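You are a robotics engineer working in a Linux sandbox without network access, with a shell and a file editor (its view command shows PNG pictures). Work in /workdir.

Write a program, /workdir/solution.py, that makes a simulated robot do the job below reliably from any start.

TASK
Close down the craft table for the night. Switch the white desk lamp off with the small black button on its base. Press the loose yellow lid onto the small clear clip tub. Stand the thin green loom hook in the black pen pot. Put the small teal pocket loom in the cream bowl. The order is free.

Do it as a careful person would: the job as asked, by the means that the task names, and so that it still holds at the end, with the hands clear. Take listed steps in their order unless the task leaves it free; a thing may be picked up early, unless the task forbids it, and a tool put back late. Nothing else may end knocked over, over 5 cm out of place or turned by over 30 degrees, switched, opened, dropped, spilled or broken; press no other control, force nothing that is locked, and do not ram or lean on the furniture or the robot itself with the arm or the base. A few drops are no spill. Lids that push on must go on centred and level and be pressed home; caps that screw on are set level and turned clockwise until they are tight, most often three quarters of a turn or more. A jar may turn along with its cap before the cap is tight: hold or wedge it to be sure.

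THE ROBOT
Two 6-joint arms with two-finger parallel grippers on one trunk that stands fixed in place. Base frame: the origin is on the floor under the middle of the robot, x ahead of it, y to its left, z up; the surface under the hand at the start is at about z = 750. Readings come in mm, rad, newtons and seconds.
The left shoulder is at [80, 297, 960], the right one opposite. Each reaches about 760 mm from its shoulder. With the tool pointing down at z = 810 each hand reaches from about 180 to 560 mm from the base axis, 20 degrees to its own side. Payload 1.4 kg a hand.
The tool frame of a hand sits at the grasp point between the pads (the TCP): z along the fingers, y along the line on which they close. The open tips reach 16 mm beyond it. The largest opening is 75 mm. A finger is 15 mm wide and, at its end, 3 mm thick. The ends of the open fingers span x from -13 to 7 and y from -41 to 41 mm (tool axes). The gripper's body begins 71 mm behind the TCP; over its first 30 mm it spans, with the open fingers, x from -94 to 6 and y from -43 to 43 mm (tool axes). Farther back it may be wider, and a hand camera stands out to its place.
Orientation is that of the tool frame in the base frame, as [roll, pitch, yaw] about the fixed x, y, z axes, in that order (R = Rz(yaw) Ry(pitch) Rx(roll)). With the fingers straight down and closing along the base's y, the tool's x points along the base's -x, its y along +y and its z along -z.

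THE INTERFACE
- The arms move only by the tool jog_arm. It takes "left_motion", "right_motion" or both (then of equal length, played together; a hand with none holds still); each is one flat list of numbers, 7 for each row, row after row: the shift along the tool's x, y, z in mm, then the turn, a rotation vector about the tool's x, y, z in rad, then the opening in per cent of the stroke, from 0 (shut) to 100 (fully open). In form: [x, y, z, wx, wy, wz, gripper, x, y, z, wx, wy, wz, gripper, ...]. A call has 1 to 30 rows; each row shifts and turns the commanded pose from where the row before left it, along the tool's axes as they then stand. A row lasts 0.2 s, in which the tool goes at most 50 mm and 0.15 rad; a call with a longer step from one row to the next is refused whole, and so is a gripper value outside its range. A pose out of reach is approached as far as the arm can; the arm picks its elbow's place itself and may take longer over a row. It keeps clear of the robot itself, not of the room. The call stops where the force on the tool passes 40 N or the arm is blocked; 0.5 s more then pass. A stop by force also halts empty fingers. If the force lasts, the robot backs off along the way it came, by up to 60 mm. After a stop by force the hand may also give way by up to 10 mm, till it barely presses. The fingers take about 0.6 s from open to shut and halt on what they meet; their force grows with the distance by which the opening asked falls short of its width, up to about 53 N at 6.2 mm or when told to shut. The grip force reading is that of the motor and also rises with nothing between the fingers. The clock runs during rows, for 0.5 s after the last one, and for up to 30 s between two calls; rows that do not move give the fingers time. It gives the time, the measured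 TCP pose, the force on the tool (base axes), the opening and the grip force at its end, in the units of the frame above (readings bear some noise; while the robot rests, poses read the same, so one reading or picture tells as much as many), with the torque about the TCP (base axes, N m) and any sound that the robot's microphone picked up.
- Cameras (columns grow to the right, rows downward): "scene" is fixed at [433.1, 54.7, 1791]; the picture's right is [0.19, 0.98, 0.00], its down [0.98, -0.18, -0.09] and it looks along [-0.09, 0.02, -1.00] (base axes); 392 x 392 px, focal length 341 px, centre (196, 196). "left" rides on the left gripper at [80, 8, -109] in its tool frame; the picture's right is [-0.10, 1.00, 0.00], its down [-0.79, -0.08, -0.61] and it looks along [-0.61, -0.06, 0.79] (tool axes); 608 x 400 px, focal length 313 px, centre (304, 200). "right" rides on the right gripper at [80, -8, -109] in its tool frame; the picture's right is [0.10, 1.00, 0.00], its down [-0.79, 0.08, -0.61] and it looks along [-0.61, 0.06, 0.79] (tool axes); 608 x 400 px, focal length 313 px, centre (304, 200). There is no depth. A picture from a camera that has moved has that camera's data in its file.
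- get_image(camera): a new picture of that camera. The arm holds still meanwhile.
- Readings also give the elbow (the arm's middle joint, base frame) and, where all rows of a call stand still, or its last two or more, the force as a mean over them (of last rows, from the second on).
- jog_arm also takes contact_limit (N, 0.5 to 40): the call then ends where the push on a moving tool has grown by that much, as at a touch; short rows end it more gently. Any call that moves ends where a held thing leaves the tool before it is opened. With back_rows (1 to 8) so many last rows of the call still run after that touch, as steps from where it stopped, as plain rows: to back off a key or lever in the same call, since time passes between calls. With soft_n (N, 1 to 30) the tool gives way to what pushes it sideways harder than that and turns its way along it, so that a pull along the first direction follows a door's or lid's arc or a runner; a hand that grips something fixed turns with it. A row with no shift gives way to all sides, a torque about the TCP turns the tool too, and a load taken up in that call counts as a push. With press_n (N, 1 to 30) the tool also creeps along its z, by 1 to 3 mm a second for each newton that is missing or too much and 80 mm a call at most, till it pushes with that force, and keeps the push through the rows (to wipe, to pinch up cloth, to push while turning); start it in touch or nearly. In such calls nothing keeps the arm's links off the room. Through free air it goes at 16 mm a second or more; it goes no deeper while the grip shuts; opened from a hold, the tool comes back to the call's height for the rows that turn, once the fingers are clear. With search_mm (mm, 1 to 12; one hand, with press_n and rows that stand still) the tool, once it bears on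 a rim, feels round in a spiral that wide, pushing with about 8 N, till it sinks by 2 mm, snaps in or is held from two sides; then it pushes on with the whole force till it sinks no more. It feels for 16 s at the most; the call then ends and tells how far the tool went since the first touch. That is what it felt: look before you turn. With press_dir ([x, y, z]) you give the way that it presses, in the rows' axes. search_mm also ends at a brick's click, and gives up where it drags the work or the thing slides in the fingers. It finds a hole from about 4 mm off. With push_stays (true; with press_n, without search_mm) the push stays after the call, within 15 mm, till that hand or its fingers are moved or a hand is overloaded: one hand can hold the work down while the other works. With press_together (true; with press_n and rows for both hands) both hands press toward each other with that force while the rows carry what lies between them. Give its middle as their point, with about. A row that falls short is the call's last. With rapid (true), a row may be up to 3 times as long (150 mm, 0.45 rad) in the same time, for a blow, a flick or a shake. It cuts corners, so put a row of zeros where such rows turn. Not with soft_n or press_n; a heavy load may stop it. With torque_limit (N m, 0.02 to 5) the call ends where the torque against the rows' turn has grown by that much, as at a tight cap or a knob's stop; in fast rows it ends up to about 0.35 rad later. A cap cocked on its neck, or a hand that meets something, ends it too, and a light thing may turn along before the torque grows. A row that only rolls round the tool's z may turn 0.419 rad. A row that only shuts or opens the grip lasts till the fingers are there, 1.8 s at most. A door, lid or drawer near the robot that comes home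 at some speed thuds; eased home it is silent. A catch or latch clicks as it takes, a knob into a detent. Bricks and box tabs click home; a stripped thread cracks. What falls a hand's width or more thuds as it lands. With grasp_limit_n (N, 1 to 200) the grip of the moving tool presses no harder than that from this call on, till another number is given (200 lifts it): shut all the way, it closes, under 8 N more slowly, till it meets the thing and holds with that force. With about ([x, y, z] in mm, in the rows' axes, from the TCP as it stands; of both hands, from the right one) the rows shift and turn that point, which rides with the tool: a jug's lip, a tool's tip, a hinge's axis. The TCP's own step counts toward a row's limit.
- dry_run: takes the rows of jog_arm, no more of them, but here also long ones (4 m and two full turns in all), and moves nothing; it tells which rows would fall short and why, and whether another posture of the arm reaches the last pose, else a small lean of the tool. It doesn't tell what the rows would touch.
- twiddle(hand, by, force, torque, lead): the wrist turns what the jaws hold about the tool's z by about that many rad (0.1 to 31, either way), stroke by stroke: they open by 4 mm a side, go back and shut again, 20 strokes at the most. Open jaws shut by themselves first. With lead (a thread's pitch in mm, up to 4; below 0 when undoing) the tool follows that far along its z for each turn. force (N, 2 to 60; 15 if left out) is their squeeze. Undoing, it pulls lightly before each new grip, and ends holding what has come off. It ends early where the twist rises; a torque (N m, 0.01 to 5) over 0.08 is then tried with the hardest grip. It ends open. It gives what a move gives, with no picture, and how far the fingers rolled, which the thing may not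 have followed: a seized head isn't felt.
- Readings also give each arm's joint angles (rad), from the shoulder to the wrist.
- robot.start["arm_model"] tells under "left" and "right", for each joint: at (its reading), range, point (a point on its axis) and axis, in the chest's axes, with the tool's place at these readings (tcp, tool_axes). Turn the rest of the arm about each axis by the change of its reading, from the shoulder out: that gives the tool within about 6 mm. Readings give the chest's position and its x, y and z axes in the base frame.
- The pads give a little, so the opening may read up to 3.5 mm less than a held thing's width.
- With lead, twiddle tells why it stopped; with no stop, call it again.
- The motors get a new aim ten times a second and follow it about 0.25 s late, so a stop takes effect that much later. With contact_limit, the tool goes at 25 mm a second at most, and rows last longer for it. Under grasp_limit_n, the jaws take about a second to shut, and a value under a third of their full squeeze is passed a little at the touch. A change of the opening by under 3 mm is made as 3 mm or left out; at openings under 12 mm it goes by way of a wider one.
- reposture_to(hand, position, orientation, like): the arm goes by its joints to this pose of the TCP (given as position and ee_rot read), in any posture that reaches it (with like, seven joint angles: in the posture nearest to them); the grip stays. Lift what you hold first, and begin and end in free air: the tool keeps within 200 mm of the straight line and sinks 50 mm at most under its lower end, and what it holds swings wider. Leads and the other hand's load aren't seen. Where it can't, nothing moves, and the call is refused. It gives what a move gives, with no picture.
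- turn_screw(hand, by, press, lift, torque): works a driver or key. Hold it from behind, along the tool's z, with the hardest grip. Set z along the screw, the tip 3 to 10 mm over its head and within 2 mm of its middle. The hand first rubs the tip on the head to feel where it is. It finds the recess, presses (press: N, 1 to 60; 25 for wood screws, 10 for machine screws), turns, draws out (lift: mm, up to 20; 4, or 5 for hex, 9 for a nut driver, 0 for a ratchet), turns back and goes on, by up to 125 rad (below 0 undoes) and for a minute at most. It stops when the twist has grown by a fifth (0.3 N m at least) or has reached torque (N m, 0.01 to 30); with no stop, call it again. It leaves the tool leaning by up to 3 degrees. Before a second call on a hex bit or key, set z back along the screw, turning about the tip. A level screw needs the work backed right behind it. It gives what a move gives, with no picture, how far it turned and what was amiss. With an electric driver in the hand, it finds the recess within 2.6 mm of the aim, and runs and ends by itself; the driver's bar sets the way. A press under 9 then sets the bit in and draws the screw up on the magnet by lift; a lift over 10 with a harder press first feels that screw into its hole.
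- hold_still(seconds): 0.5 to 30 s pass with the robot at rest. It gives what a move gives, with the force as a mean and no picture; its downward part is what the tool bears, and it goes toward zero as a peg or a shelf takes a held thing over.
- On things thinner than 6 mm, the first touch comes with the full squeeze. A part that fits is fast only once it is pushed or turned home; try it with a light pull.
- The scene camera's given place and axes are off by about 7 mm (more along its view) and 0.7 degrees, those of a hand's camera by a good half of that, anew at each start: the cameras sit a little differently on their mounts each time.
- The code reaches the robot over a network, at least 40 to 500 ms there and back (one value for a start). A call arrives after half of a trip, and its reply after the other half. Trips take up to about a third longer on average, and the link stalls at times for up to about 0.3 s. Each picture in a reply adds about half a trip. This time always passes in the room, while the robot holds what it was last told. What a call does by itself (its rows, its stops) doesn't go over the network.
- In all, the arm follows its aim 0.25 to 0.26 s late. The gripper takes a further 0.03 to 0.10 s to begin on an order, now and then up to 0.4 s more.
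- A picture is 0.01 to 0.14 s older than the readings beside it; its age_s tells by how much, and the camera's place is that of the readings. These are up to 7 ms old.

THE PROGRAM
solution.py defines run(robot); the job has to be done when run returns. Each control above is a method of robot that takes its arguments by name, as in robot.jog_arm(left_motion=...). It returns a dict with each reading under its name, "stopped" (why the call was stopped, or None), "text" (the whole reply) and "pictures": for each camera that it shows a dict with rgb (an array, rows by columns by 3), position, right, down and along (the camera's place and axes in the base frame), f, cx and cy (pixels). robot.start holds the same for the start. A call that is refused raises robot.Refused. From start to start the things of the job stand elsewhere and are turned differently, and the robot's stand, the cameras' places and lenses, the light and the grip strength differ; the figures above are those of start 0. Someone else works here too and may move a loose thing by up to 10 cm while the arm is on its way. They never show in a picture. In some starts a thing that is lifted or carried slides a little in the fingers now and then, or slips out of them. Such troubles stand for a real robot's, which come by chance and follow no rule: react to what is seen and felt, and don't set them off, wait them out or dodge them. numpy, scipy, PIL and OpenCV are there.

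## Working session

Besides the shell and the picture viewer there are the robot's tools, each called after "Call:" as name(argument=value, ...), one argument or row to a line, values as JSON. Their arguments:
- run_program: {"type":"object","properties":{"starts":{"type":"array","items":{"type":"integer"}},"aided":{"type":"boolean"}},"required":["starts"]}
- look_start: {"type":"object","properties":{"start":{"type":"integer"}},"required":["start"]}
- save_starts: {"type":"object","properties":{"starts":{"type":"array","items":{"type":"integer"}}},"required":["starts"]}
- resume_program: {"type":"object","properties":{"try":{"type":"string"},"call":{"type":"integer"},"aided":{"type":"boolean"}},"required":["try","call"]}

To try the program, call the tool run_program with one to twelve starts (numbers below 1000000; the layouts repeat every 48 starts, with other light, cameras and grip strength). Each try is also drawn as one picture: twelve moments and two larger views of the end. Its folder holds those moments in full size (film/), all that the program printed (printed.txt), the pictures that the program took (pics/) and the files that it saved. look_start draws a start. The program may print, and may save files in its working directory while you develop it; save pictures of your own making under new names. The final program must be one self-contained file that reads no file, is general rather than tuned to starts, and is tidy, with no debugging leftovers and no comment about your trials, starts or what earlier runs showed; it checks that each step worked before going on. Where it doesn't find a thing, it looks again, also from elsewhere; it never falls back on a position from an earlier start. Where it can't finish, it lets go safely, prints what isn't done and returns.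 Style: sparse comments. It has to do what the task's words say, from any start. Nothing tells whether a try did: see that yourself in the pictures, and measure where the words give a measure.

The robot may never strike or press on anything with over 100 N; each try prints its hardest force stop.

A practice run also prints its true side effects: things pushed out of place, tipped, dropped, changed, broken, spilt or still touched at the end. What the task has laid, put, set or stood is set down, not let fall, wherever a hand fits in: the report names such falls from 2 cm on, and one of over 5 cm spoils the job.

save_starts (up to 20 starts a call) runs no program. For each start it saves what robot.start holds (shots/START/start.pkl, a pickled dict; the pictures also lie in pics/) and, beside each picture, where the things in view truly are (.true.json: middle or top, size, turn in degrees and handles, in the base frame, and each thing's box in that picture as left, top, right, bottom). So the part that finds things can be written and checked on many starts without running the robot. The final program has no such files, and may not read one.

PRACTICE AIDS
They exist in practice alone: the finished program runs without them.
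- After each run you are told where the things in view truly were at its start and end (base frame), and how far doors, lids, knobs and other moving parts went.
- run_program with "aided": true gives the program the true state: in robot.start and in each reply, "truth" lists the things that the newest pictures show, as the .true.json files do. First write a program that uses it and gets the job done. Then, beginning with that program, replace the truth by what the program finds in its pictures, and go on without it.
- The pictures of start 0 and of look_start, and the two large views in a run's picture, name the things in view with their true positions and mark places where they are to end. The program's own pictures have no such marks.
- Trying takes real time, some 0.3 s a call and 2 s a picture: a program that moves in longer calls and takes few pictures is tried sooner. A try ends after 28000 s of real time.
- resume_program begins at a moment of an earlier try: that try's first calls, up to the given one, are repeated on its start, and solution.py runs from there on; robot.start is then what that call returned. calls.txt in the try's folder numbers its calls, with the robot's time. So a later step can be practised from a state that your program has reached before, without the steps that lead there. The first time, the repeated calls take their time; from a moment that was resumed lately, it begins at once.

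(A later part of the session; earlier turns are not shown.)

Call:
run_program(
  starts=[0,2,22,30,32,34],
)

```text
start 0: the program ran to its end; ended at 399 s after 209 calls; force stops 0; side effects: none; picture: runs/029_start0/film.png
truly, at the start (base frame, mm): desk lamp switch middle [720.0, 183.0, 772.0], slid to -0.0 (shut 0.0, open 2.0); clip tub middle [405.0, 211.0, 765.0], turned 87.0 degrees; spare loom hook middle [296.0, 222.0, 753.0], turned 163.0 degrees; pen pot top [231.0, 38.0, 754.0], turned -31.0 degrees; pocket loom middle [393.0, 111.0, 761.0], turned -169.0 degrees; sorting bowl top [374.0, -54.0, 757.0], turned 108.0 degrees; pencil middle [203.0, 22.0, 839.0], turned 31.0 degrees; pencil middle [259.0, 54.0, 839.0], turned -150.0 degrees; pen middle [232.0, 9.0, 825.0], turned 89.0 degrees; pen middle [255.0, 23.0, 825.0], turned 151.0 degrees; pen middle [232.0, 66.0, 825.0], turned -95.0 degrees; marker pen middle [218.0, 48.0, 821.0], turned 75.0 degrees; pen pot middle [231.0, 38.0, 799.0], turned -31.0 degrees; sorting bowl middle [374.0, -54.0, 769.0], turned 108.0 degrees; lid middle [540.0, 250.0, 755.0], turned -90.0 degrees
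truly, at the end (base frame, mm): clip tub middle [404.0, 212.0, 765.0], turned 86.0 degrees; spare loom hook middle [242.0, 25.0, 812.0], turned 130.0 degrees; pen pot top [231.0, 38.0, 754.0], turned -31.0 degrees; pocket loom middle [374.0, -54.0, 776.0], turned 75.0 degrees; sorting bowl top [374.0, -55.0, 757.0], turned 108.0 degrees; kitchen scale middle [300.0, -550.0, 759.0], turned -90.0 degrees; lid middle [404.0, 212.0, 778.0], turned -122.0 degrees; kitchen scale tare button middle [214.0, -605.0, 769.0], slid to -0.0 (shut 0.0, open 2.0); pen middle [232.0, 66.0, 825.0], turned -95.0 degrees; pencil middle [259.0, 54.0, 839.0], turned -150.0 degrees; loose blue loom band middle [444.0, -521.0, 751.0]; marker pen middle [217.0, 50.0, 821.0], turned 73.0 degrees; loose blue loom band middle [467.0, -519.0, 752.0]; pencil middle [203.0, 22.0, 839.0], turned 31.0 degrees; loom hook middle [538.0, -342.0, 753.0], turned 48.0 degrees; pen middle [255.0, 23.0, 825.0], turned 151.0 degrees
truly, parts that move: desk lamp switch slides from 0 (shut) to 2 (open) mm: -0 at the start, -0 to 1 on the way, -0 at the end; kitchen scale tare button slides from 0 (shut) to 2 (open) mm: -0 at the start, -0 to -0 on the way, -0 at the end
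All done.

start 2: the program ran to its end; ended at 373 s after 222 calls; force stops 0; side effects: none; picture: runs/029_start2/film.png
truly, at the start (base frame, mm): desk lamp switch middle [770.0, 133.0, 772.0], slid to -0.0 (shut 0.0, open 2.0); clip tub middle [477.0, 178.0, 765.0], turned -171.0 degrees; spare loom hook middle [355.0, 303.0, 753.0], turned -95.0 degrees; pocket loom middle [358.0, 128.0, 761.0], turned -53.0 degrees; sorting bowl top [382.0, -152.0, 757.0], turned -18.0 degrees; pencil middle [313.0, 46.0, 839.0], turned -29.0 degrees; pen middle [316.0, 16.0, 825.0], turned 26.0 degrees; pencil middle [369.0, 15.0, 839.0], turned 152.0 degrees; marker pen middle [339.0, 13.0, 821.0], turned -163.0 degrees; pen middle [342.0, 58.0, 825.0], turned -88.0 degrees; pen middle [365.0, 45.0, 825.0], turned -150.0 degrees; pen pot middle [341.0, 30.0, 799.0], turned 90.0 degrees; sorting bowl middle [382.0, -152.0, 769.0], turned -18.0 degrees; band drawer middle [392.0, 30.0, 651.0], slid to 0.0 (shut 0.0, open 280.0); lid middle [590.0, 200.0, 755.0], turned -90.0 degrees
truly, at the end (base frame, mm): desk lamp switch middle [770.0, 133.0, 772.0], slid to -0.0 (shut 0.0, open 2.0); spare loom hook middle [331.0, 26.0, 813.0], turned 61.0 degrees; pen pot top [341.0, 30.0, 754.0], turned 90.0 degrees; pocket loom middle [384.0, -154.0, 776.0], turned -45.0 degrees; sorting bowl top [382.0, -153.0, 757.0], turned -17.0 degrees; sorting bowl middle [382.0, -153.0, 769.0], turned -17.0 degrees; kitchen scale middle [350.0, -600.0, 759.0], turned -90.0 degrees; pencil middle [313.0, 46.0, 839.0], turned -29.0 degrees; pen middle [342.0, 58.0, 825.0], turned -88.0 degrees; lid middle [481.0, 178.0, 778.0], turned -118.0 degrees; kitchen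 scale tare button middle [264.0, -655.0, 769.0], slid to -0.0 (shut 0.0, open 2.0); pen middle [365.0, 45.0, 825.0], turned -150.0 degrees; pen middle [316.0, 16.0, 825.0], turned 26.0 degrees; pencil middle [369.0, 15.0, 839.0], turned 153.0 degrees; marker pen middle [339.0, 13.0, 822.0], turned 169.0 degrees; pen pot middle [341.0, 30.0, 799.0], turned 90.0 degrees
truly, parts that move: desk lamp switch slides from 0 (shut) to 2 (open) mm: -0 at the start, -0 to 0.9 on the way, -0 at the end; band drawer slides from 0 (shut) to 280 (open) mm: 0 at the start, 0 to 0 on the way, 0 at the end; kitchen scale tare button slides from 0 (shut) to 2 (open) mm: -0 at the start, -0 to -0 on the way, -0 at the end
All done.

start 22: the program ran to its end; ended at 345 s after 187 calls; force stops 0; side effects: none; picture: runs/029_start22/film.png
truly, at the start (base frame, mm): desk lamp switch middle [720.0, 133.0, 772.0], slid to -0.0 (shut 0.0, open 2.0); clip tub middle [358.0, 313.0, 765.0], turned 175.0 degrees; spare loom hook middle [313.0, 196.0, 753.0], turned -108.0 degrees; pocket loom middle [423.0, 142.0, 761.0], turned 114.0 degrees; sorting bowl top [464.0, -135.0, 757.0], turned 5.0 degrees; pencil middle [247.0, -16.0, 839.0], turned 147.0 degrees; pen middle [247.0, 15.0, 825.0], turned -155.0 degrees; pencil middle [195.0, 20.0, 839.0], turned -34.0 degrees; marker pen middle [217.0, -14.0, 821.0], turned -169.0 degrees; pen middle [224.0, 30.0, 825.0], turned -93.0 degrees; pen pot middle [221.0, 2.0, 799.0], turned 85.0 degrees; C-clip middle [345.0, 314.0, 755.0], turned 125.0 degrees; C-clip middle [352.0, 325.0, 755.0], turned 5.0 degrees; C-clip middle [366.0, 324.0, 755.0], turned -89.0 degrees; C-clip middle [371.0, 312.0, 755.0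], turned 57.0 degrees; sorting bowl middle [464.0, -135.0, 769.0], turned 5.0 degrees
truly, at the end (base frame, mm): desk lamp switch middle [720.0, 133.0, 772.0], slid to -0.0 (shut 0.0, open 2.0); spare loom hook middle [231.0, 22.0, 815.0], turned -120.0 degrees; pocket loom middle [464.0, -131.0, 776.0], turned 156.0 degrees; sorting bowl top [464.0, -131.0, 757.0], turned 10.0 degrees; lid middle [357.0, 312.0, 778.0], turned -100.0 degrees; kitchen scale middle [300.0, -600.0, 759.0], turned -90.0 degrees; kitchen scale tare button middle [214.0, -655.0, 769.0], slid to -0.0 (shut 0.0, open 2.0); loom hook middle [538.0, -392.0, 753.0], turned 48.0 degrees; pen middle [224.0, 30.0, 825.0], turned -93.0 degrees; pencil middle [195.0, 20.0, 839.0], turned -34.0 degrees; pencil middle [247.0, -16.0, 839.0], turned 147.0 degrees; pen middle [247.0, 15.0, 825.0], turned -155.0 degrees; sorting bowl middle [464.0, -131.0, 769.0], turned 10.0 degrees; marker pen middle [217.0, -14.0, 821.0], turned -169.0 degrees; pen middle [195.0, -9.0, 825.0], turned 21.0 degrees; pen pot middle [221.0, 2.0, 799.0], turned 85.0 degrees
truly, parts that move: desk lamp switch slides from 0 (shut) to 2 (open) mm: -0 at the start, -0 to 0.7 on the way, -0 at the end; kitchen scale tare button slides from 0 (shut) to 2 (open) mm: -0 at the start, -0 to -0 on the way, -0 at the end
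All done.

start 30: the program ran to its end; ended at 388 s after 220 calls; force stops 0; side effects: none; picture: runs/029_start30/film.png
truly, at the start (base frame, mm): desk lamp switch middle [720.0, 134.0, 772.0], slid to -0.0 (shut 0.0, open 2.0); clip tub middle [468.0, 314.0, 765.0], turned 133.0 degrees; spare loom hook middle [239.0, 208.0, 753.0], turned -148.0 degrees; pen pot top [286.0, 75.0, 754.0], turned 2.0 degrees; pocket loom middle [340.0, -40.0, 761.0], turned 31.0 degrees; sorting bowl top [465.0, -133.0, 757.0], turned -6.0 degrees; pencil middle [301.0, 103.0, 839.0], turned -117.0 degrees; pen middle [272.0, 99.0, 825.0], turned -62.0 degrees; pen middle [314.0, 75.0, 825.0], turned -176.0 degrees; marker pen middle [269.0, 77.0, 821.0], turned 109.0 degrees; pencil middle [272.0, 47.0, 839.0], turned 64.0 degrees; pen middle [302.0, 51.0, 825.0], turned 122.0 degrees; pen pot middle [286.0, 75.0, 799.0], turned 2.0 degrees; kitchen scale middle [300.0, -600.0, 759.0], turned -90.0 degrees; lid middle [540.0, 200.0, 755.0], turned -90.0 degrees; loose blue loom band middle [444.0, -571.0, 751.0]
truly, at the end (base frame, mm): desk lamp switch middle [720.0, 134.0, 772.0], slid to -0.0 (shut 0.0, open 2.0); spare loom hook middle [302.0, 67.0, 813.0], turned 151.0 degrees; pen pot top [286.0, 75.0, 754.0], turned 2.0 degrees; pocket loom middle [465.0, -133.0, 776.0], turned 2.0 degrees; sorting bowl top [465.0, -133.0, 757.0], turned -6.0 degrees; pencil middle [301.0, 103.0, 839.0], turned -117.0 degrees; pen middle [272.0, 99.0, 825.0], turned -62.0 degrees; lid middle [473.0, 314.0, 778.0], turned -76.0 degrees; kitchen scale middle [300.0, -600.0, 759.0], turned -90.0 degrees; marker pen middle [269.0, 77.0, 821.0], turned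 108.0 degrees; pen middle [314.0, 75.0, 825.0], turned -175.0 degrees; pencil middle [272.0, 47.0, 839.0], turned 64.0 degrees; pen pot middle [286.0, 75.0, 799.0], turned 2.0 degrees; loom hook middle [538.0, -392.0, 753.0], turned 48.0 degrees; pen middle [302.0, 51.0, 825.0], turned 122.0 degrees; sorting bowl middle [465.0, -133.0, 769.0], turned -6.0 degrees
truly, parts that move: desk lamp switch slides from 0 (shut) to 2 (open) mm: -0 at the start, -0 to 0.9 on the way, -0 at the end
All done.

start 32: the program ran to its end; ended at 341 s after 192 calls; force stops 0; side effects: none; picture: runs/029_start32/film.png
truly, at the start (base frame, mm): desk lamp switch middle [720.0, 133.0, 772.0], slid to -0.0 (shut 0.0, open 2.0); clip tub middle [406.0, 270.0, 765.0], turned -104.0 degrees; spare loom hook middle [328.0, 185.0, 753.0], turned -159.0 degrees; pen pot top [229.0, 57.0, 754.0], turned -10.0 degrees; pocket loom middle [483.0, 131.0, 761.0], turned 0.0 degrees; sorting bowl top [244.0, -114.0, 757.0], turned -114.0 degrees; pencil middle [250.0, 82.0, 839.0], turned -129.0 degrees; pen middle [220.0, 84.0, 825.0], turned -74.0 degrees; pen middle [256.0, 51.0, 825.0], turned 172.0 degrees; marker pen middle [213.0, 62.0, 821.0], turned 96.0 degrees; kitchen scale middle [300.0, -600.0, 759.0], turned -90.0 degrees; pencil middle [209.0, 32.0, 839.0], turned 52.0 degrees; pen middle [240.0, 30.0, 825.0], turned 110.0 degrees; pen pot middle [229.0, 57.0, 799.0], turned -10.0 degrees; loose blue loom band middle [465.0, -550.0, 751.0]; loose blue loom band middle [444.0, -571.0, 751.0]
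truly, at the end (base frame, mm): spare loom hook middle [246.0, 42.0, 815.0], turned 141.0 degrees; pen pot top [229.0, 57.0, 754.0], turned -10.0 degrees; pocket loom middle [244.0, -114.0, 776.0], turned -61.0 degrees; sorting bowl top [244.0, -114.0, 757.0], turned -114.0 degrees; lid middle [405.0, 269.0, 778.0], turned -102.0 degrees; pencil middle [250.0, 81.0, 839.0], turned -129.0 degrees; pen middle [220.0, 84.0, 825.0], turned -74.0 degrees; kitchen scale middle [300.0, -600.0, 759.0], turned -90.0 degrees; sorting bowl middle [244.0, -114.0, 769.0], turned -114.0 degrees; marker pen middle [213.0, 62.0, 821.0], turned 96.0 degrees; pen middle [257.0, 52.0, 825.0], turned 178.0 degrees; pencil middle [209.0, 32.0, 839.0], turned 52.0 degrees; pen pot middle [229.0, 57.0, 799.0], turned -10.0 degrees; loom hook middle [538.0, -392.0, 753.0], turned 48.0 degrees; kitchen scale tare button middle [214.0, -655.0, 769.0], slid to -0.0 (shut 0.0, open 2.0); pen middle [240.0, 30.0, 825.0], turned 110.0 degrees
truly, parts that move: desk lamp switch slides from 0 (shut) to 2 (open) mm: -0 at the start, -0 to 0.7 on the way, -0 at the end; kitchen scale tare button slides from 0 (shut) to 2 (open) mm: -0 at the start, -0 to -0 on the way, -0 at the end
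All done.

start 34: the program ran to its end; ended at 338 s after 184 calls; force stops 0; side effects: none; picture: runs/029_start34/film.png
truly, at the start (base frame, mm): desk lamp switch middle [720.0, 133.0, 772.0], slid to -0.0 (shut 0.0, open 2.0); clip tub middle [444.0, 248.0, 765.0], turned 30.0 degrees; spare loom hook middle [334.0, 274.0, 753.0], turned 98.0 degrees; pen pot top [306.0, 119.0, 754.0], turned -75.0 degrees; pocket loom middle [429.0, -39.0, 761.0], turned 113.0 degrees; sorting bowl top [306.0, -160.0, 757.0], turned -20.0 degrees; pencil middle [275.0, 127.0, 839.0], turned -13.0 degrees; pen middle [312.0, 92.0, 825.0], turned 107.0 degrees; pen middle [287.0, 98.0, 825.0], turned 45.0 degrees; pen middle [327.0, 138.0, 825.0], turned -139.0 degrees; marker pen middle [304.0, 136.0, 821.0], turned 32.0 degrees; pencil middle [337.0, 111.0, 839.0], turned 166.0 degrees; pen pot middle [306.0, 119.0, 799.0], turned -75.0 degrees; sorting bowl middle [306.0, -160.0, 769.0], turned -20.0 degrees; lid middle [540.0, 200.0, 755.0], turned -90.0 degrees
truly, at the end (base frame, mm): desk lamp switch middle [720.0, 133.0, 772.0], slid to -0.0 (shut 0.0, open 2.0); clip tub middle [443.0, 248.0, 765.0], turned 29.0 degrees; spare loom hook middle [299.0, 99.0, 815.0], turned 71.0 degrees; pen pot top [306.0, 119.0, 754.0], turned -75.0 degrees; pocket loom middle [307.0, -159.0, 776.0], turned 30.0 degrees; sorting bowl top [306.0, -160.0, 757.0], turned -20.0 degrees; pencil middle [275.0, 127.0, 839.0], turned -13.0 degrees; pen middle [327.0, 138.0, 825.0], turned -139.0 degrees; marker pen middle [304.0, 136.0, 821.0], turned 32.0 degrees; pencil middle [337.0, 111.0, 839.0], turned 166.0 degrees; lid middle [443.0, 248.0, 778.0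], turned -112.0 degrees; sorting bowl middle [306.0, -160.0, 769.0], turned -20.0 degrees; pen middle [287.0, 98.0, 825.0], turned 45.0 degrees; pen pot middle [306.0, 119.0, 799.0], turned -75.0 degrees; pen middle [313.0, 92.0, 825.0], turned 109.0 degrees; kitchen scale middle [300.0, -600.0, 759.0], turned -90.0 degrees
truly, parts that move: desk lamp switch slides from 0 (shut) to 2 (open) mm: -0 at the start, -0 to 1 on the way, -0 at the end
All done.
```

```bash
cd /workdir && cat dev/sum.sh && sh dev/sum.sh 029 170 | head -120; grep -l Setback runs/029*/printed.txt
```

```text
#!/bin/sh
# short digest of the logs of a run number
for d in /workdir/runs/$1*; do echo "== $d"; grep -E "TROUBLE|FIT|>>|Error|^ *set_down|^ *sweep|^(close|stow|stand|switch|recover)" $d/log.txt | sed -E 's/^ +//; s/mv#([0-9]+).*>>/#\1/; s/\(.*//; s/ +/ /g' | uniq | tr '\n' ';' | cut -c1-${2:-900}; echo; done
== /workdir/runs/029_start0
sweep;switch_off;#62 None ['heard: click'];FIT [[0.48 0.5 0.52 0.57], [0.51 0.9 0.98 1. ], 192];close_tub;#100 None ['heard: snap'];stow_loom;stand_hook;set_down;FIT [[0.

== /workdir/runs/029_start2
sweep;switch_off;#59 None ['heard: click'];FIT [[0.48 0.51 0.55 0.79], [0.54 0.87 0.98 1. ], 192];close_tub;#151 None ['heard: snap'];stow_loom;stand_hook;FIT [[0. 0.2 0.

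== /workdir/runs/029_start22
sweep;switch_off;#52 None ['heard: click'];FIT [[0.43 0.47 0.54 0.73], [0.47 0.87 0.97 0.99], 192];close_tub;#94 None ['heard: snap'];stow_loom;stand_hook;set_down;FIT [[

== /workdir/runs/029_start30
sweep;switch_off;#52 None ['heard: click'];FIT [[0.43 0.44 0.48 0.54], [0.47 0.86 0.96 0.99], 192];close_tub;#153 None ['heard: snap'];stow_loom;stand_hook;FIT [[ 0. -0.2

== /workdir/runs/029_start32
sweep;switch_off;#52 None ['heard: click'];FIT [[0.44 0.45 0.49 0.54], [0.51 0.92 0.97 0.99], 192];close_tub;#99 None ['heard: snap'];stow_loom;stand_hook;set_down;FIT [[

== /workdir/runs/029_start34
sweep;switch_off;#57 None ['heard: click'];FIT [[0.45 0.46 0.5 0.56], [0.48 0.82 0.96 0.99], 192];close_tub;#95 None ['heard: snap'];stow_loom;stand_hook;set_down;FIT [[ 
```

View /workdir/runs/029_start30/film.png

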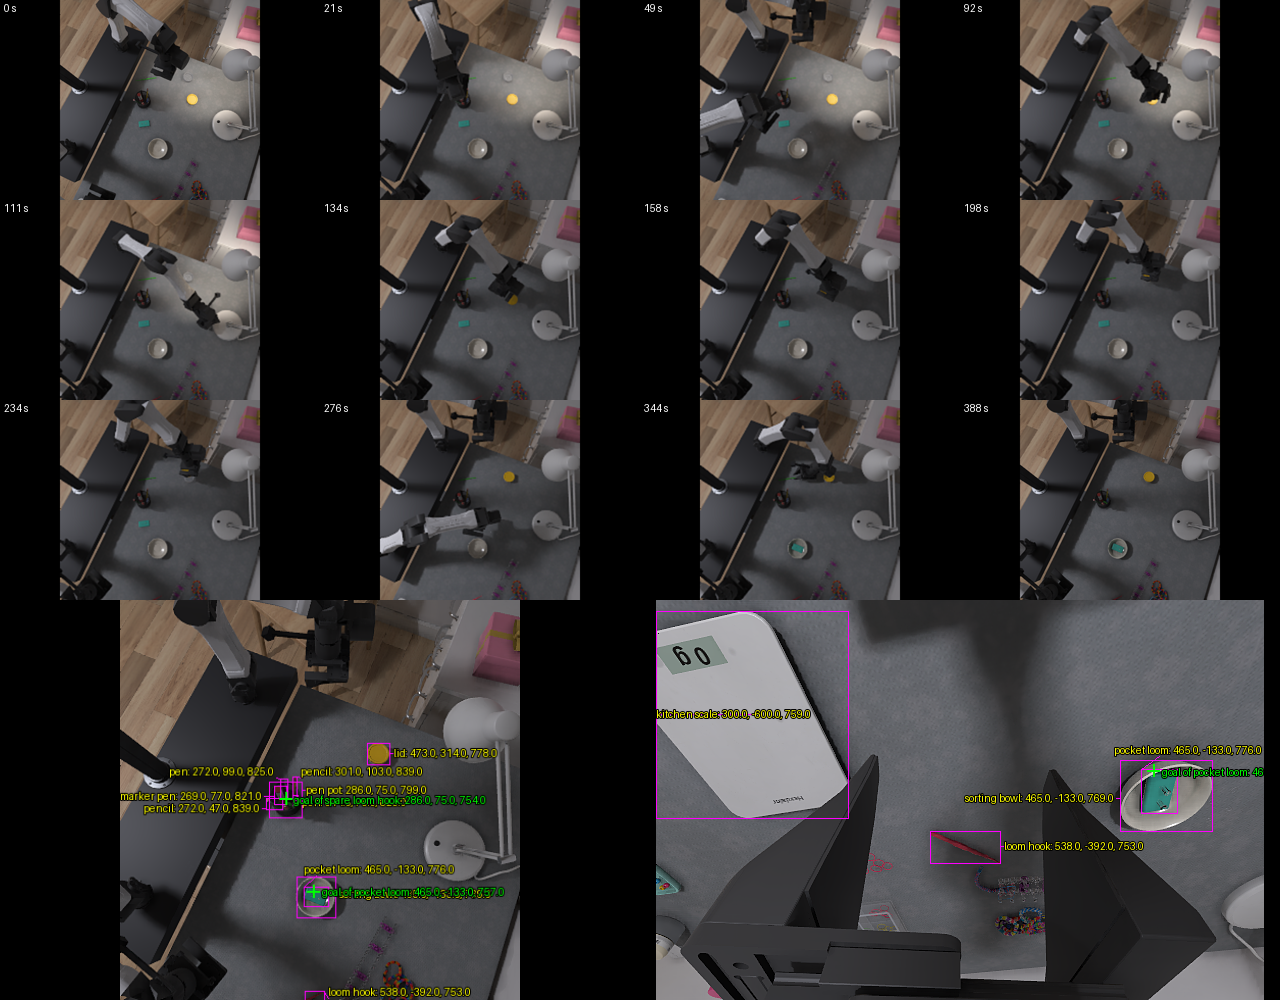

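```bash
cd /workdir && cat dev/wrap.py | head -70; awk '/^close_tub/,/^stow_loom/' runs/029_start30/log.txt | cut -c1-190 | tail -120
```

```text
# ---- development wrapper
import pickle, time, traceback, functools
np.set_printoptions(precision=1, suppress=True, linewidth=220)
LOGF = open("log.txt", "w"); DEPTH = [0]; JOB = []; EXTRA = []; MOVES = []; NCALL = [0]
def log(*a): print(" " * DEPTH[0] + " ".join(str(x) for x in a), file=LOGF, flush=True)
def brief(x):
    if isinstance(x, Arm): return x.hand
    if isinstance(x, Hold): return "Hold(%s %s tilt %.0f)" % (x.kind, x.p, np.degrees(np.arccos(-x.rot[2, 2])))
    if isinstance(x, View): return "view"
    if isinstance(x, np.ndarray):
        if x.shape == (3, 3): return "R(z=%s)" % np.array2string(x[:, 2], precision=2)
        return np.array2string(x, precision=2) if x.size <= 8 else "arr%s" % (x.shape,)
    if isinstance(x, (list, tuple)): return "[" + ", ".join(brief(y) for y in x[:5]) + "]"
    if isinstance(x, float): return "%.2f" % x
    return "fn" if callable(x) else str(x)
def traced(f):
    @functools.wraps(f)
    def g(*a, **k):
        log("%s(%s) #%d" % (f.__name__, ", ".join(brief(x) for x in a if not isinstance(x, (Lookout, Planner))), NCALL[0])); DEPTH[0] += 1; t = time.time()
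        try: r = f(*a, **k)
        except Trouble as e: log("TROUBLE", e); raise
        finally: DEPTH[0] -= 1
        if a and "fit" in getattr(a[0], "__dict__", {}): log(" FIT", brief(a[0].__dict__.pop("fit")))
        if r is not None: log(" =>", brief(r), "%.1fs" % (time.time() - t))
        return r
    return g
for cls in Lookout, Job:
    for n, f in list(vars(cls).items()):
        if callable(f) and not n.startswith("_") and n not in ("stance", "park", "go", "picture", "masked", "check_grip", "reach", "rise", "note", "free_spots", "attempt", "glow", "home_pose"): setattr(cls, n, traced(f))
for n in "lower", "press", "settle", "set_grip": setattr(Arm, n, traced(getattr(Arm, n)))
for n in "fetch", "poke": setattr(Planner, n, traced(getattr(Planner, n)))
measure = traced(measure); measure_button = traced(measure_button); hints = traced(hints)
_picture = Lookout.picture
def picture(self, arm, reply=None):
    v = _picture(self, arm, reply); v.tool = arm.pose(); v.load = arm.load; v.opening = arm.opening; v.call = NCALL[0]; EXTRA.append(v)
    tr = getattr(self.robot, "last", {}).get("truth")
    if tr: v.truth = tr
    log("pic", len(EXTRA) - 1, arm.hand, "ties", v.ties, "slack", np.degrees(v.slack) * 10); return v
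Lookout.picture = picture
_send = Arm.send
def send(self, orders, **o):
    q0 = self.q; ok = _send(self, orders, **o); r = self.reply
    MOVES.append((self.hand, q0, self.q, self.order, inverse(self.hand, *CMD[self.hand]), self.drag, len(orders), len(self.load), self.pose()[0][2]))
    extra = [l for l in r["text"].split("\n") if l and not l.startswith(("left_", "right_", "time_s", "chest")) and "joints allow" not in l and "stops so far" not in l]
    log("mv#%d %s t%.0f" % (NCALL[0], self.hand[0], r["time_s"]), self.pose()[0], "F", self.force, "o%.1f g%.0f" % (self.opening, r[self.hand + "_grip_force"]), "lag", np.round(np.nan_to_num(1e3 * (inverse(self.hand, *CMD[self.hand]) - self.q))).astype(int), *([">>", r["stopped"], extra] if extra or r["stopped"] else []))
    return ok
Arm.send = send
_init = Job.__init__
def init(self, robot): _init(self, robot); JOB.append(self)
Job.__init__ = init
CMD = {}
def posed(r, h): return np.array(r[h + "_position"]), Rotation.from_euler("xyz", r[h + "_ee_rot"]).as_matrix()
class Counted:
    def __init__(self, robot): CMD.update({h: posed(robot.start, h) for h in HANDS}); self.robot, self.start = robot, robot.start; self.Refused = robot.Refused
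    last = {}
    def __getattr__(self, n):
        f = getattr(self.robot, n)
        def g(*a, **k):
            NCALL[0] += 1; r = self.last = f(*a, **k)
            for h in HANDS:
                if h + "_motion" in k:
                    p, R = CMD[h]
                    for row in np.reshape(k[h + "_motion"], (-1, 7)): p, R = p + R @ row[:3], R @ exp_rot(row[3:6])
                    CMD[h] = (p, R) if not (r["stopped"] or "out of reach" in r["text"]) else posed(r, h)
            return r
        return g
_run = run
def run(robot):
  mv#89 l t176 [480.1 299.6 795.9] F [-0.5  0.6  3.6] o64.8 g22 lag [ 4 14 17 38  5  3]
  mv#90 l t177 [479.6 299.4 796. ] F [-2.1 -0.5  2.9] o64.8 g22 lag [ 3 17 15 42 -1 -6]
  mv#91 l t178 [479.6 299.5 795.9] F [0.9 0.1 4.6] o64.8 g22 lag [ 2 20 21 47 -6 -5]
  mv#92 l t179 [481.  299.6 796.3] F [-2.8  0.2  0.2] o64.8 g22 lag [-2 -6  7  1 -5  1]
  => 9.59 17.4s
 press(left, [ 5.31  0.   16.47], [], snap, 761.30) #92
  mv#93 l t180 [481.1 300.  796.4] F [-0.5  0.4  0. ] o64.8 g22 lag [ 0 -6  7  1 -3  0]
  => False 1.2s
 mv#94 l t182 [479.3 300.1 823.8] F [-2.4  0.2 -2.3] o64.8 g22 lag [ -1 -19  -5  11  -3  -1]
 bring(left, Hold(lid [-3.  0. 17.] tilt 28)) #94
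  mv#95 l t183 [451.6 299.1 900.4] F [-0.9  0.7 -2. ] o64.8 g21 lag [  1 -18  -6   9   3   4]
  pic 23 left ties 6 slack [ 0.3  0.3 -0.3  0.5 -0.3 -0.2]
  see_hold(left, Hold(lid [-3.  0. 17.] tilt 28), view) #96
   => 0.00 0.0s
  measure([view], tub, [481.65 299.37   0.  ]) #96
   => [483.07 299.13   0.  ] 0.1s
  => [[480.03 299.13 790.34], R(z=[ 0.47  0.   -0.88])] 3.5s
 mv#97 l t188 [481.5 299.1 815.8] F [-2.5  1.2  0.7] o64.8 g22 lag [ 2  7  2 -7  2  1]
 pic 24 left ties 6 slack [ 0.3 -0.   1.  -0.8 -0.9 -1.1]
 see_hold(left, Hold(lid [-3.  0. 17.] tilt 28), view) #98
  => 0.00 0.0s
 mv#99 l t190 [476.5 299.3 800.2] F [-1.   0.2  1.4] o64.8 g21 lag [ 3  6  9 -5  3 -6]
 settle(left, [477.43 299.13 801.34], R(z=[ 0.47  0.   -0.88]), 0.80) #99
  mv#100 l t191 [476.3 299.3 800.4] F [-3.7 -0.2 -1.9] o64.8 g21 lag [ 2 -7 -2  1  1  0]
  mv#101 l t192 [479.4 299.3 801.7] F [-1.6 -0.2 -1.7] o64.8 g21 lag [  2 -19   1  -3  -4   5]
  mv#102 l t194 [476.1 299.3 801.5] F [ 4.   0.4 -1. ] o64.8 g22 lag [  2 -16   8   4   0   2]
  mv#103 l t195 [476.3 298.7 801.2] F [-4.5  0.1  1.7] o64.8 g21 lag [-1  7 -4 -7 -6 -6]
  mv#104 l t196 [478.2 299.2 800.3] F [-3.7  0.5  0.7] o64.8 g22 lag [-2  2 -1 -5  0 -3]
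  mv#105 l t197 [477.2 299.2 800.1] F [ 2.6 -0.1 -1.8] o64.8 g22 lag [ -3 -23  10   3  -9   0]
 lower(left, [477.43 299.13 786.34], R(z=[ 0.47  0.   -0.88])) #105
  mv#106 l t198 [478.9 298.6 800.6] F [-0.3 -0.3  2.2] o64.8 g22 lag [-2  3 13 -8 -2 -3]
  mv#107 l t199 [477.2 299.9 797.8] F [0.7 1.  1.6] o64.8 g22 lag [ 0  1 11 -2  1  0]
  mv#108 l t200 [476.9 299.1 796.7] F [-1.5 -0.3  2.4] o64.8 g22 lag [  0   4  12 -10 -11  -6]
  mv#109 l t201 [479.7 298.8 796.2] F [ 0.4 -0.3  2.2] o64.8 g22 lag [-3  6 12 -2 -5 -1]
  mv#110 l t202 [479.4 298.3 796.3] F [0.4 0.7 2.3] o64.8 g22 lag [ 0 10 14 10  6  6]
  mv#111 l t204 [479.5 299.3 796.2] F [-1.  -0.2  2.8] o64.8 g21 lag [-1 13 13 17  9  7]
  mv#112 l t205 [479.6 298.6 796. ] F [-2.2  0.4  3.1] o64.8 g22 lag [ 2 15 15 20  8  5]
  mv#113 l t206 [479.7 299.2 795.7] F [-1.2 -0.2  4.2] o64.8 g22 lag [-3 18 17 28  1 -3]
  mv#114 l t207 [480.8 298.1 796.5] F [-0.2  0.2 -2.3] o64.8 g22 lag [ -3 -11   5   2  -6  -4]
  => 9.33 18.3s
 press(left, [ 5.31  0.   16.47], [], snap, 761.30) #114
  mv#115 l t208 [480.8 298.1 796.4] F [ 0.4  0.2 -0.7] o64.8 g22 lag [ -3 -11   5   2  -6  -4]
  => False 1.6s
 mv#116 l t209 [479.9 298.6 825. ] F [ 0.3 -0.2 -3.1] o64.8 g22 lag [ -1 -20  -6  14  -2  -3]
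 bring(left, Hold(lid [-3.  0. 17.] tilt 28)) #116
  mv#117 l t211 [454.7 300.4 901.7] F [ 4.5  0.1 -2.4] o64.8 g22 lag [  0 -21  -1  11   1  -2]
  pic 25 left ties 6 slack [ 1.1  0.3 -0.6  0.9 -0.6  0.6]
  see_hold(left, Hold(lid [-3.  0. 17.] tilt 28), view) #118
   => 0.00 0.0s
  measure([view], tub, [483.07 299.13   0.  ]) #118
   => [485.53 298.96   0.  ] 0.1s
  => [[482.49 298.96 790.34], R(z=[ 0.47  0.   -0.88])] 3.2s
 mv#119 l t215 [479.2 298.7 812.1] F [-4.9  0.8  1. ] o64.8 g22 lag [  3  -1   5 -20  -3  -3]
 pic 26 left ties 6 slack [-0.5 -0.5  1.   0.2  0.5 -0.1]
 see_hold(left, Hold(lid [-3.  0. 17.] tilt 28), view) #120
  => 0.00 0.0s
 mv#121 l t218 [484.4 298.9 801.8] F [0.1 0.6 1.6] o64.8 g22 lag [ 4  2  9 -6 -4  7]
 settle(left, [482.89 298.96 801.34], R(z=[ 0.47  0.   -0.88]), 0.80) #121
  mv#122 l t219 [482.7 299.8 801.1] F [-1.9  0.9  0.1] o64.8 g22 lag [ 5  3 -3  6  3  4]
  mv#123 l t220 [482.9 298.5 801.4] F [-5.5  0.6  1.4] o64.8 g22 lag [ 5  2  0  1 -1 -2]
 lower(left, [482.89 298.96 786.34], R(z=[ 0.47  0.   -0.88])) #123
  mv#124 l t221 [483.2 298.6 799.4] F [ 1.4 -0.5  0.9] o64.8 g22 lag [2 4 5 0 1 0]
  mv#125 l t222 [482.5 299.  797.5] F [-1.4 -0.3  1.4] o64.8 g22 lag [-3  5 -7 11 -7 -5]
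  mv#126 l t223 [483.8 299.2 796.6] F [-2.9 -0.3  1.4] o64.8 g22 lag [-1  6 -3 -3 -2  2]
  mv#127 l t224 [485.3 299.4 796.9] F [ 1.2 -0.4  2.5] o64.8 g22 lag [ 5  9 11 -1  7 -3]
  mv#128 l t226 [484.8 298.4 796.5] F [1.8 0.3 3.5] o64.8 g22 lag [ 3 11 12 15  3  7]
  mv#129 l t227 [485.2 298.8 796.4] F [ 0.  -0.6  4. ] o64.8 g22 lag [ -4  13  15  18 -11   4]
  mv#130 l t228 [485.3 298.6 796.5] F [ 0.2 -1.5  3.8] o64.8 g22 lag [ -3  15  18  21 -12  -6]
  mv#131 l t229 [485.2 298.5 796.4] F [0.3 0.2 5.2] o64.8 g22 lag [ -5  17  21  24 -12  -1]
  mv#132 l t230 [486.  299.  796.8] F [-3.4 -1.3 -0.4] o64.8 g22 lag [ 2 -9  5  2  2  3]
  => 10.07 14.6s
 press(left, [ 5.31  0.   16.47], [], snap, 761.30) #132
  mv#133 l t231 [486.1 298.8 796.9] F [-0.5 -0.5 -0.2] o64.8 g22 lag [ 1 -9  5  1  2  3]
  => False 1.7s
 mv#134 l t232 [486.1 298.6 825.7] F [-0.9  0.5 -2.1] o64.8 g22 lag [  1 -20  -5  15   1   1]
 bring(left, Hold(lid [-3.  0. 17.] tilt 28)) #134
  mv#135 l t234 [463.1 300.6 853.7] F [ 4.5 -0.6 -0.2] o64.8 g21 lag [ -3 -21  11  15  -8   5]
  mv#136 l t235 [453.7 300.2 899.4] F [ 1.1  0.3 -3. ] o64.8 g22 lag [  5 -17 -10  15   7  -4]
  pic 27 left ties 6 slack [ 0.1 -0.3  0.3 -0.1 -0.1  0.2]
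  see_hold(left, Hold(lid [-3.  0. 17.] tilt 28), view) #137
   => 0.00 0.0s
  measure([view], tub, [485.53 298.96   0.  ]) #137
   => [487.09 299.49   0.  ] 0.1s
  => [[484.04 299.49 790.34], R(z=[ 0.47  0.   -0.88])] 5.0s
 mv#138 l t239 [484.5 299.6 815.6] F [-1.6  0.5  0.5] o64.8 g22 lag [ 4  6  2 -9  5 -2]
 pic 28 left ties 6 slack [-0.1  0.2 -0.6  1.2 -1.  -1.3]
 see_hold(left, Hold(lid [-3.  0. 17.] tilt 28), view) #139
  => 0.00 0.0s
 mv#140 l t242 [482.9 299.4 800.6] F [0.4 0.1 2. ] o64.8 g22 lag [  2   2  17 -13  -1   7]
 settle(left, [482.84 299.49 801.34], R(z=[ 0.47  0.   -0.88]), 0.80) #140
 lower(left, [482.84 299.49 786.34], R(z=[ 0.47  0.   -0.88])) #140
  mv#141 l t243 [482.3 299.1 798. ] F [ 0.2 -1.5  1.2] o64.8 g22 lag [ -2   1  17 -16  -7   1]
  mv#142 l t244 [483.4 299.2 797.1] F [-0.3 -1.4  2.9] o64.8 g22 lag [  0   5  13 -10   5  -3]
  mv#143 l t245 [483.1 299.3 796.7] F [-1.2 -0.6  2.3] o64.8 g22 lag [ 1 11 -2  4  6  6]
  mv#144 l t246 [485.1 299.3 796.4] F [-3.7  0.6  3.1] o64.8 g21 lag [ 1 12  3  6  5  3]
  mv#145 l t247 [485.4 300.4 796.4] F [ 0.4 -0.7  4.2] o64.8 g22 lag [ 2 14 17  8  1 -3]
  mv#146 l t248 [485.8 299.5 796.1] F [0.8 0.7 4.5] o64.8 g22 lag [ 4 15 19 17  2  8]
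  mv#147 l t250 [486.  299.8 795.7] F [ 2.1 -0.1  4.4] o64.8 g22 lag [  1  17  18  31 -10   6]
  mv#148 l t251 [485.6 300.6 795.8] F [-3.7 -0.2  2.9] o64.8 g22 lag [  0  20  15  39 -13   1]
  mv#149 l t252 [485.6 299.4 795.9] F [1.7 0.3 4.7] o64.8 g22 lag [  0  23  20  48 -17  11]
  mv#150 l t253 [487.9 301.3 796.2] F [-1.2  0.4  0.1] o64.8 g21 lag [ 2 -9  8  7 -7  3]
  => 9.54 16.0s
 press(left, [ 5.31  0.   16.47], [5, 9, 14, 19, 24], snap, 761.30) #150
  mv#151 l t254 [486.7 300.6 795.7] F [3.3 0.6 3.7] o64.8 g22 lag [ 1 16 23 34 -8  3]
  mv#152 l t254 [481.8 299.5 791.7] F [-2.  -0.3  5.7] o64.8 g22 lag [  0  33  27  59 -10   2]
  mv#153 l t255 [480.9 299.3 790.4] F [-0.3  0.9 12.5] o64.8 g22 lag [  3  60  46 101 -10   3] >> None ['heard: snap']
  mv#154 l t257 [483.  299.8 791.3] F [ 3.9  0.2 -1.6] o64.8 g22 lag [ 3 -9  9 13 -7  4]
  => True 6.6s
 let_go(left, Hold(lid [-3.  0. 17.] tilt 28)) #154
  set_grip(left, 78) #154
   mv#155 l t258 [479.7 299.1 790.1] F [ 5.6 -0.7 -1.1] o74.7 g0 lag [ 2 -8  6  3 -7  2]
  mv#156 l t260 [476.6 299.9 842.9] F [-0.6  0.3 -2. ] o74.7 g0 lag [  1 -16  -9  13 -10   2]
tub_is_closed() #156
 look(tub, [487.09 299.49   0.  ]) #156
  mv#157 l t262 [465.8 294.8 846.8] F [-0.3  0.8  0.1] o74.7 g0 lag [  5 -17   9  -4   3  -9]
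  mv#158 l t264 [463.7 290.4 847.4] F [-0.9  0.5  0. ] o74.7 g0 lag [ 4  2 -2 13  3 -8]
  pic 29 left ties 5 slack [-0.8  0.9 -1.  -0.  -1.2 -0.3]
  => [view] 3.9s
 => True 4.0s
stow_loom() #159
```

```bash
cd /workdir && cat src/c_arm.py
```

```text
# ---------------------------------------------------------------- motion

FINGER = np.array([[7, 0, 16], [-3, 0, 16], [7, 3, 16], [-3, 3, 16], [-50, 0, -38], [-70, 0, -56],
                   [7, 24, -55], [7, 24, -70], [-94, 24, -70]], float)
RAILS = np.array(list(itertools.product((-94.0, 7), (-45, 45), (-64, -92))))
SHUT_TIP = np.array(list(itertools.product((-7.5, 7.5), (-3, 3), [15.7])))

# Balls (x, y, z, radius) that fill the links, each in its own frame.
FINGER_BALLS = np.array([[-3, 1, 11, 4.5], [3, 1, 11, 4.5], [-7, 1, 3, 5.5], [2, 1, 3, 5.5], [-15, 2, -6, 6],
                         [1.5, 2, -6, 6], [-22, 3, -17, 8], [0, 3, -16, 7.5], [-33, 5, -31, 10], [-17, 5, -31, 10],
                         [-2, 5, -28, 9.5], [-48, 9, -50, 14], [-27, 9, -50, 15], [-6, 9, -46, 14],
                         [-82, 10, -64, 12], [-8, 10, -64, 16]])
HAND_BALLS = np.array([[x, y, -82, 21] for x in (-76, -44, -12) for y in (-27, 0, 27)]
                      + [[-44, 0, z, 35] for z in (-115, -150, -185)]
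                      + [[87, 0, -123, 22], [55, 0, -123, 10], [20, 0, -123, 10]], float)
UPPER_BALLS = np.array([[0, 0, z, 48] for z in (0, 66, 132, 198, 264)], float)
FORE_BALLS = np.array([[x, 0, 55, 42] for x in (40, 95, 150, 200)], float)
WRIST_BALLS = np.array([[0, 0, 0, 46], [64, 0, 68, 48]], float)
EMPTY = np.zeros((0, 4))


def hand_balls(opening):
    finger = FINGER_BALLS + [0, opening / 2, 0, 0]
    return np.r_[HAND_BALLS, finger, finger * [1, -1, 1, 1]]


def distance(outside):
    """Distance from a solid, given how far a point is outside it along each of its measures."""
    return norm(np.maximum(outside, 0)) + np.minimum(outside.max(axis=-1), 0)


def placed(balls, p, rot):
    centres = p[..., None, :] + balls[:, :3] @ np.swapaxes(rot, -1, -2)
    return np.concatenate([centres, np.broadcast_to(balls[:, 3:], centres.shape[:-1] + (1,))], axis=-1)


class Arm:
    """One soft arm, steered by its joints so that friction and stiffness can be allowed for."""

    FRICTION, LOAD_FRICTION = np.array([4, 2, 2, 3, 5.5, 4.5]) * 1e-3, np.array([12.5, 4, 5]) * 1e-3
    STIFFNESS = np.array([80.0, 80, 80, 10, 10, 10]) * 1e3

    def __init__(self, robot, hand, model):
        self.robot, self.hand, self.model = robot, hand, model
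        self.sense, self.drag, self.slack = np.zeros((3, 6))
        self.grip, self.load, self.heard = 100.0, EMPTY, ""
        self.read(robot.start)
        self.order = self.q

    def read(self, reply):
        hand = self.hand
        rot = Rotation.from_euler("xyz", reply[hand + "_ee_rot"]).as_matrix()
        self.q = inverse(hand, np.array(reply[hand + "_position"]), rot)
        self.opening, self.force = reply[hand + "_opening"], np.array(reply[hand + "_force"])
        self.reply = reply
        self.heard += "".join(line for line in reply["text"].splitlines() if line.startswith("heard"))

    def pose(self):
        return self.model.tool(self.q + self.slack, self.sense)

    def point(self, local):
        p, rot = self.pose()
        return p + local @ rot.T

    def joints(self, p, rot):
        return self.model.joints(p, rot, self.sense) - self.slack

    def outline(self):
        """Corner points of both fingers and of their rails."""
        fingers = [(FINGER + [0, self.opening / 2, 0]) * [1, side, 1] for side in (1, -1)]
        return [self.point(part) for part in (*fingers, RAILS)]

    def balls(self, q, opening=None, load=None):
        hand = np.r_[hand_balls(self.opening if opening is None else opening), self.load if load is None else load]
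        parts = zip((UPPER_BALLS, FORE_BALLS, WRIST_BALLS, hand), self.model.frames(q))
        return np.concatenate([placed(balls, *frame) for balls, frame in parts], axis=-2)

    def send(self, orders, **options):
        """Give the motors these aims in turn; tell whether all were carried out."""
        p, rot = forward(self.hand, np.array([self.order, *orders]))
        back = np.swapaxes(rot[:-1], 1, 2)
        rows = []
        for shift, twist in zip(apply(back, p[1:] - p[:-1]), log_rot(back @ rot[1:])):
            n = int(max(norm(shift) / 48, norm(twist) / 0.145) / (3 if options.get("rapid") else 1)) + 1
            rows += [[*shift / n @ exp_rot(twist * k / n), *twist / n, self.grip] for k in range(n)]
        before, self.order = self.order, orders[-1]
        for part in np.array_split(np.array(rows), (len(rows) + 29) // 30):
            try:
                self.read(self.robot.jog_arm(**{self.hand + "_motion": part.ravel().tolist()}, **options))
            except self.robot.Refused as refusal:
                self.order = before
                raise Trouble(f"a move was refused ({refusal})") from refusal
            if self.reply["stopped"] or "out of reach" in self.reply["text"]:
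                self.order, self.drag = self.q, np.zeros(6)
                return False
        return True

    def lead(self, q):
        """The aim that overcomes the joints' friction at these angles."""
        return q + self.drag * (self.FRICTION + (self.LOAD_FRICTION * np.abs(burden(q))) @ np.eye(6)[1:4])

    def follow(self, path, extra=0.0):
        orders = []
        for last, q in zip([self.q, *path], path):
            self.drag = np.clip(self.drag + (q - last) / 0.001, -1, 1)
            self.sense = np.clip(self.sense + (q - last) / 0.002, -1, 1)
            orders.append(np.clip(self.lead(q) + extra, LOW + 0.005, HIGH - 0.005))
        if not self.send(orders):
            raise Trouble("a move was cut short")

    def glide(self, path, speed):
        """Go along a path through free air, with a soft start and stop; speed in mm a row."""
        p, rot = forward(self.hand, path)
        twist = norm(log_rot(rot[1:] @ np.swapaxes(rot[:-1], 1, 2)))
        way = np.r_[0, np.cumsum(np.maximum(norm(np.diff(p, axis=0)), 330 * twist) + 1e-6)]
        rows = np.arange(int(way[-1] / speed) + 2)
        pace = np.cumsum(np.minimum(np.minimum(rows, rows[::-1]) * 0.4 + 0.3, 1))
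        marks = pace / pace[-1] * way[-1]
        self.follow(np.stack([np.interp(marks, way, joint) for joint in path.T], axis=1))
        self.order = self.lead(self.q)

    def line(self, p, rot):
        """Joint angles along the straight way to a pose."""
        here, axes = self.pose()
        t = np.linspace(0, 1, 13)[:, None]
        path = self.joints(here + t * (p - here), exp_rot(t * log_rot(rot @ axes.T)) @ axes)
        if not in_range(path[-1], 0.005) or np.isnan(path).any():
            raise Trouble("a pose is out of reach")
        return path + (self.q - path[0]) * (1 - t)

    def shift(self, p, rot, speed=18):
        self.glide(self.line(p, rot), speed)

    def settle(self, p, rot, tolerance=0.8, slack=2.5):
        """Nudge the tool until it stands within tolerance sideways and within slack in height."""
        for _ in range(6):
            miss = p - self.pose()[0]
            if norm(miss[:2]) < tolerance and abs(miss[2]) < slack:
                return
            self.shift(p, rot, 4)

    def torques(self, point):
        """What the joints have to give for one newton downward at a point of the tool."""
        slope, rot = jacobian(self.hand, self.q), forward(self.hand, self.q)[1]
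        return -slope[2] - np.cross(slope[3:].T, rot @ point)[:, 2]

    def lower(self, p, rot):
        """Feel down to a pose in short steps, until a touch or a sound; tell the height that is left."""
        self.heard, extra, torques = "", np.zeros(6), self.torques(np.zeros(3))
        height, push = self.pose()[0][2] - p[2], 0
        for _ in range(20):
            if height < 0.6 + 0.5 * max(push, 0) or push > 3 or self.heard:
                break
            self.follow(self.line(p + max(height - 2, -0.3) * UP, rot)[[6, 12]], extra)
            height, extra = self.pose()[0][2] - p[2], self.order - self.lead(self.q)
            push = extra * self.STIFFNESS @ torques / (torques @ torques)
        if push > 2:
            self.drag = np.zeros(6)
            self.send([self.q])
        self.order = self.lead(self.q)
        return height

    def press(self, point, forces, sound, deepest):
        """Push a point of the tool straight down, ever harder, until the sound is heard; then let up."""
        give, start = self.torques(point) / self.STIFFNESS, self.point(point)
        for force in forces:
            if sound in self.heard or self.point(point)[2] < deepest or norm(self.point(point) - start) > 12:
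                break
            order = self.lead(self.q) + force * give
            # An aim that stays far from the tool makes the robot stop, so such a push is kept short.
            short = bool(norm(forward(self.hand, order)[0] - forward(self.hand, self.q)[0]) > 92)
            if not self.send([order, self.q + 8 * give][:1 + short], rapid=short):
                return sound in self.heard
        self.send([self.lead(self.q)])
        return sound in self.heard

    def set_grip(self, opening, **options):
        self.grip = float(np.clip(100 * opening / STROKE, 0, 100))
        self.send([self.order], **options)


class Room:
    """What the arms have to keep clear of."""

    MARGIN = 18.0
    FIXED = np.array([[-90, -440, 790, 152, 440, 858], [-80, -35, 790, -12, 35, 1700]], float)

    def __init__(self, arms):
        self.arms = arms
        # Where a thing's post is left out, its finer parts count instead.
        self.posts, self.parts, self.balls = {}, {}, {}
        # Until they are found, the pot may stand anywhere and the lamp's shade hang anywhere far out.
        self.boxes = {"any pot": np.array([[165, -900, 0, 1000, 900, 932.0]]),
                      "any lamp": np.array([[485, -900, 1040, 1000, 900, 1300.0]]),
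                      "clutter": np.array([[165, -900, 0, 1000, 900, 770.0]])}
        self.dice = np.random.default_rng(0)

    def gaps(self, balls, arm, without=(), parts=True):
        """Distance of each ball from everything but its own arm."""
        def chosen(table, *more):
            return np.concatenate([*more, *(part for name, part in table.items() if name not in without)])

        other = self.arms[OTHER[arm.hand]]
        at = balls[..., None, :3]
        posts, boxes = chosen(self.posts, EMPTY), chosen(self.boxes, self.FIXED)
        spheres = chosen(self.balls, EMPTY if "arm" in without else other.balls(other.q),
                         *(self.parts.get(name, EMPTY) for name in without if parts))
        beside = np.stack([norm(at[..., :2] - posts[:, :2]) - posts[:, 2], at[..., 2] - posts[:, 3]], axis=-1)
        gaps = [distance(beside), distance(np.maximum(boxes[:, :3] - at, at - boxes[:, 3:]))]
        gaps.append(cdist(at.reshape(-1, 3), spheres[:, :3]).reshape(*at.shape[:-2], len(spheres)) - spheres[:, 3])
        # The fingertips may touch the table.
        gaps.append(at[..., 2] - TABLE + 15 * (balls[..., 3:] < 8))
        return np.concatenate(gaps, axis=-1).min(axis=-1) - balls[..., 3]

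    def clearance(self, arm, q, without=(), opening=None, load=None):
        """Least distance for each set of joint angles; far below zero where they are out of range."""
        result, valid = np.full(q.shape[:-1], -999.0), in_range(q)
        if valid.any():
            balls = arm.balls(q[valid], opening, load)
            own = norm(balls[:, 11:, None, :3] - balls[:, None, :3, :3]) - balls[:, 11:, None, 3] - 48
            # The robot keeps off its own frame as if the fingers were open, and goes by its readings.
            hand = placed(hand_balls(STROKE), *forward(arm.hand, q[valid]))
            frame = distance(np.maximum(self.FIXED[0, :3] - hand[..., :3], hand[..., :3] - self.FIXED[0, 3:]))
            result[valid] = np.c_[self.gaps(balls, arm, without), own.min(axis=2), frame - hand[..., 3] - 9].min(axis=1)
        return result

    def route(self, arm, goal):
        """Corners of a clear way in joint space."""
        ends = np.array([arm.q, goal])
        at_ends = self.clearance(arm, np.clip(ends, LOW + 0.041, HIGH - 0.041)) - 2

        def clear(a, b):
            path = np.linspace(a, b, int(np.abs(b - a).max() / 0.035) + 3)[1:-1]
            need = np.minimum(self.MARGIN, (at_ends + 50 * norm(path[:, None] - ends)).min(axis=1))
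            return (self.clearance(arm, np.clip(path, LOW + 0.041, HIGH - 0.041)) > need).all()

        def length(via):
            path = np.array([ends[0], via, goal])
            swept = forward(arm.hand, np.r_[np.linspace(*path[:2], 4), np.linspace(*path[1:], 4)])[0]
            return norm(np.diff(path, axis=0)).sum() + norm(np.diff(swept, axis=0)).sum() / (60 if len(arm.load) else 200)

        if clear(*ends):
            return ends
        leaving, arriving = [], []
        for spread in (0.06, 0.15, 0.15, 0.3, 0.3, 0.6, 0.15, 0.3, 0.6, 0.9):
            vias = ends[0] + self.dice.random((200, 1)) * (goal - ends[0]) + spread * self.dice.normal(size=(200, 6))
            for via in sorted(vias[self.clearance(arm, vias) > self.MARGIN + 6], key=length)[:50]:
                left, arrived = clear(ends[0], via), clear(via, goal)
                if left and arrived:
                    return np.array([ends[0], via, goal])
                leaving += [via] * int(left)
                arriving += [via] * int(arrived)
            pairs = sorted(itertools.product(leaving[-25:], arriving[-25:]), key=lambda pair: norm(pair[0] - pair[1]))
            for first, second in pairs[:40]:
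                if clear(first, second):
                    return np.array([ends[0], first, second, goal])
        raise Trouble("there is no clear way")

    def travel(self, arm, goal):
        for corner in self.route(arm, goal)[1:]:
            arm.glide(np.linspace(arm.q, corner, 25), 26 if len(arm.load) else 36)

    def vantage(self, arm, target, distance, without, dislike):
        """Cost and joint angles of the best pose for a picture of target; dislike rates the lines of sight."""
        radial = bearing(target - shoulder(arm.hand))
        options = np.array(list(itertools.product((1, 1.25, 1.6, 2.0), range(-60, 61, 30), range(-30, 71, 10),
                                                  (-80, -40, 0, 40, 80))))
        far = options[:, 0] * distance
        rot = aim(radial + options[:, 1] * DEG, options[:, 2] * DEG, options[:, 3] * DEG)
        place, axes = arm.model.eye()
        ray = rot @ axes @ unit(np.array([0, -0.42 if len(arm.load) else -0.3, 1]))
        q = arm.joints(target - far[:, None] * ray - rot @ place, rot)
        cost = (2 * np.log(options[:, 0]) + dislike(ray) + 0.1 * norm(q - arm.q)
                + 0.002 * np.abs(options[:, [1, 3]]).sum(axis=1))
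        for group in np.array_split(np.argsort(np.where(in_range(q, 0.1), cost, 99)), 20):
            sight = target - np.linspace(0.15, 0.9, 12)[:, None] * (far[:, None] * ray)[group, None]
            sight = np.concatenate([sight, np.full(sight.shape[:2] + (1,), 12.0)], axis=2)
            good = (self.clearance(arm, q[group]) > self.MARGIN + 6) & in_range(q[group], 0.1)
            good &= self.gaps(sight, arm, (*without, *self.boxes), False).min(axis=1) > -6
            if good.any():
                return cost[group[good][0]], q[group[good][0]]
        return np.inf, None
```

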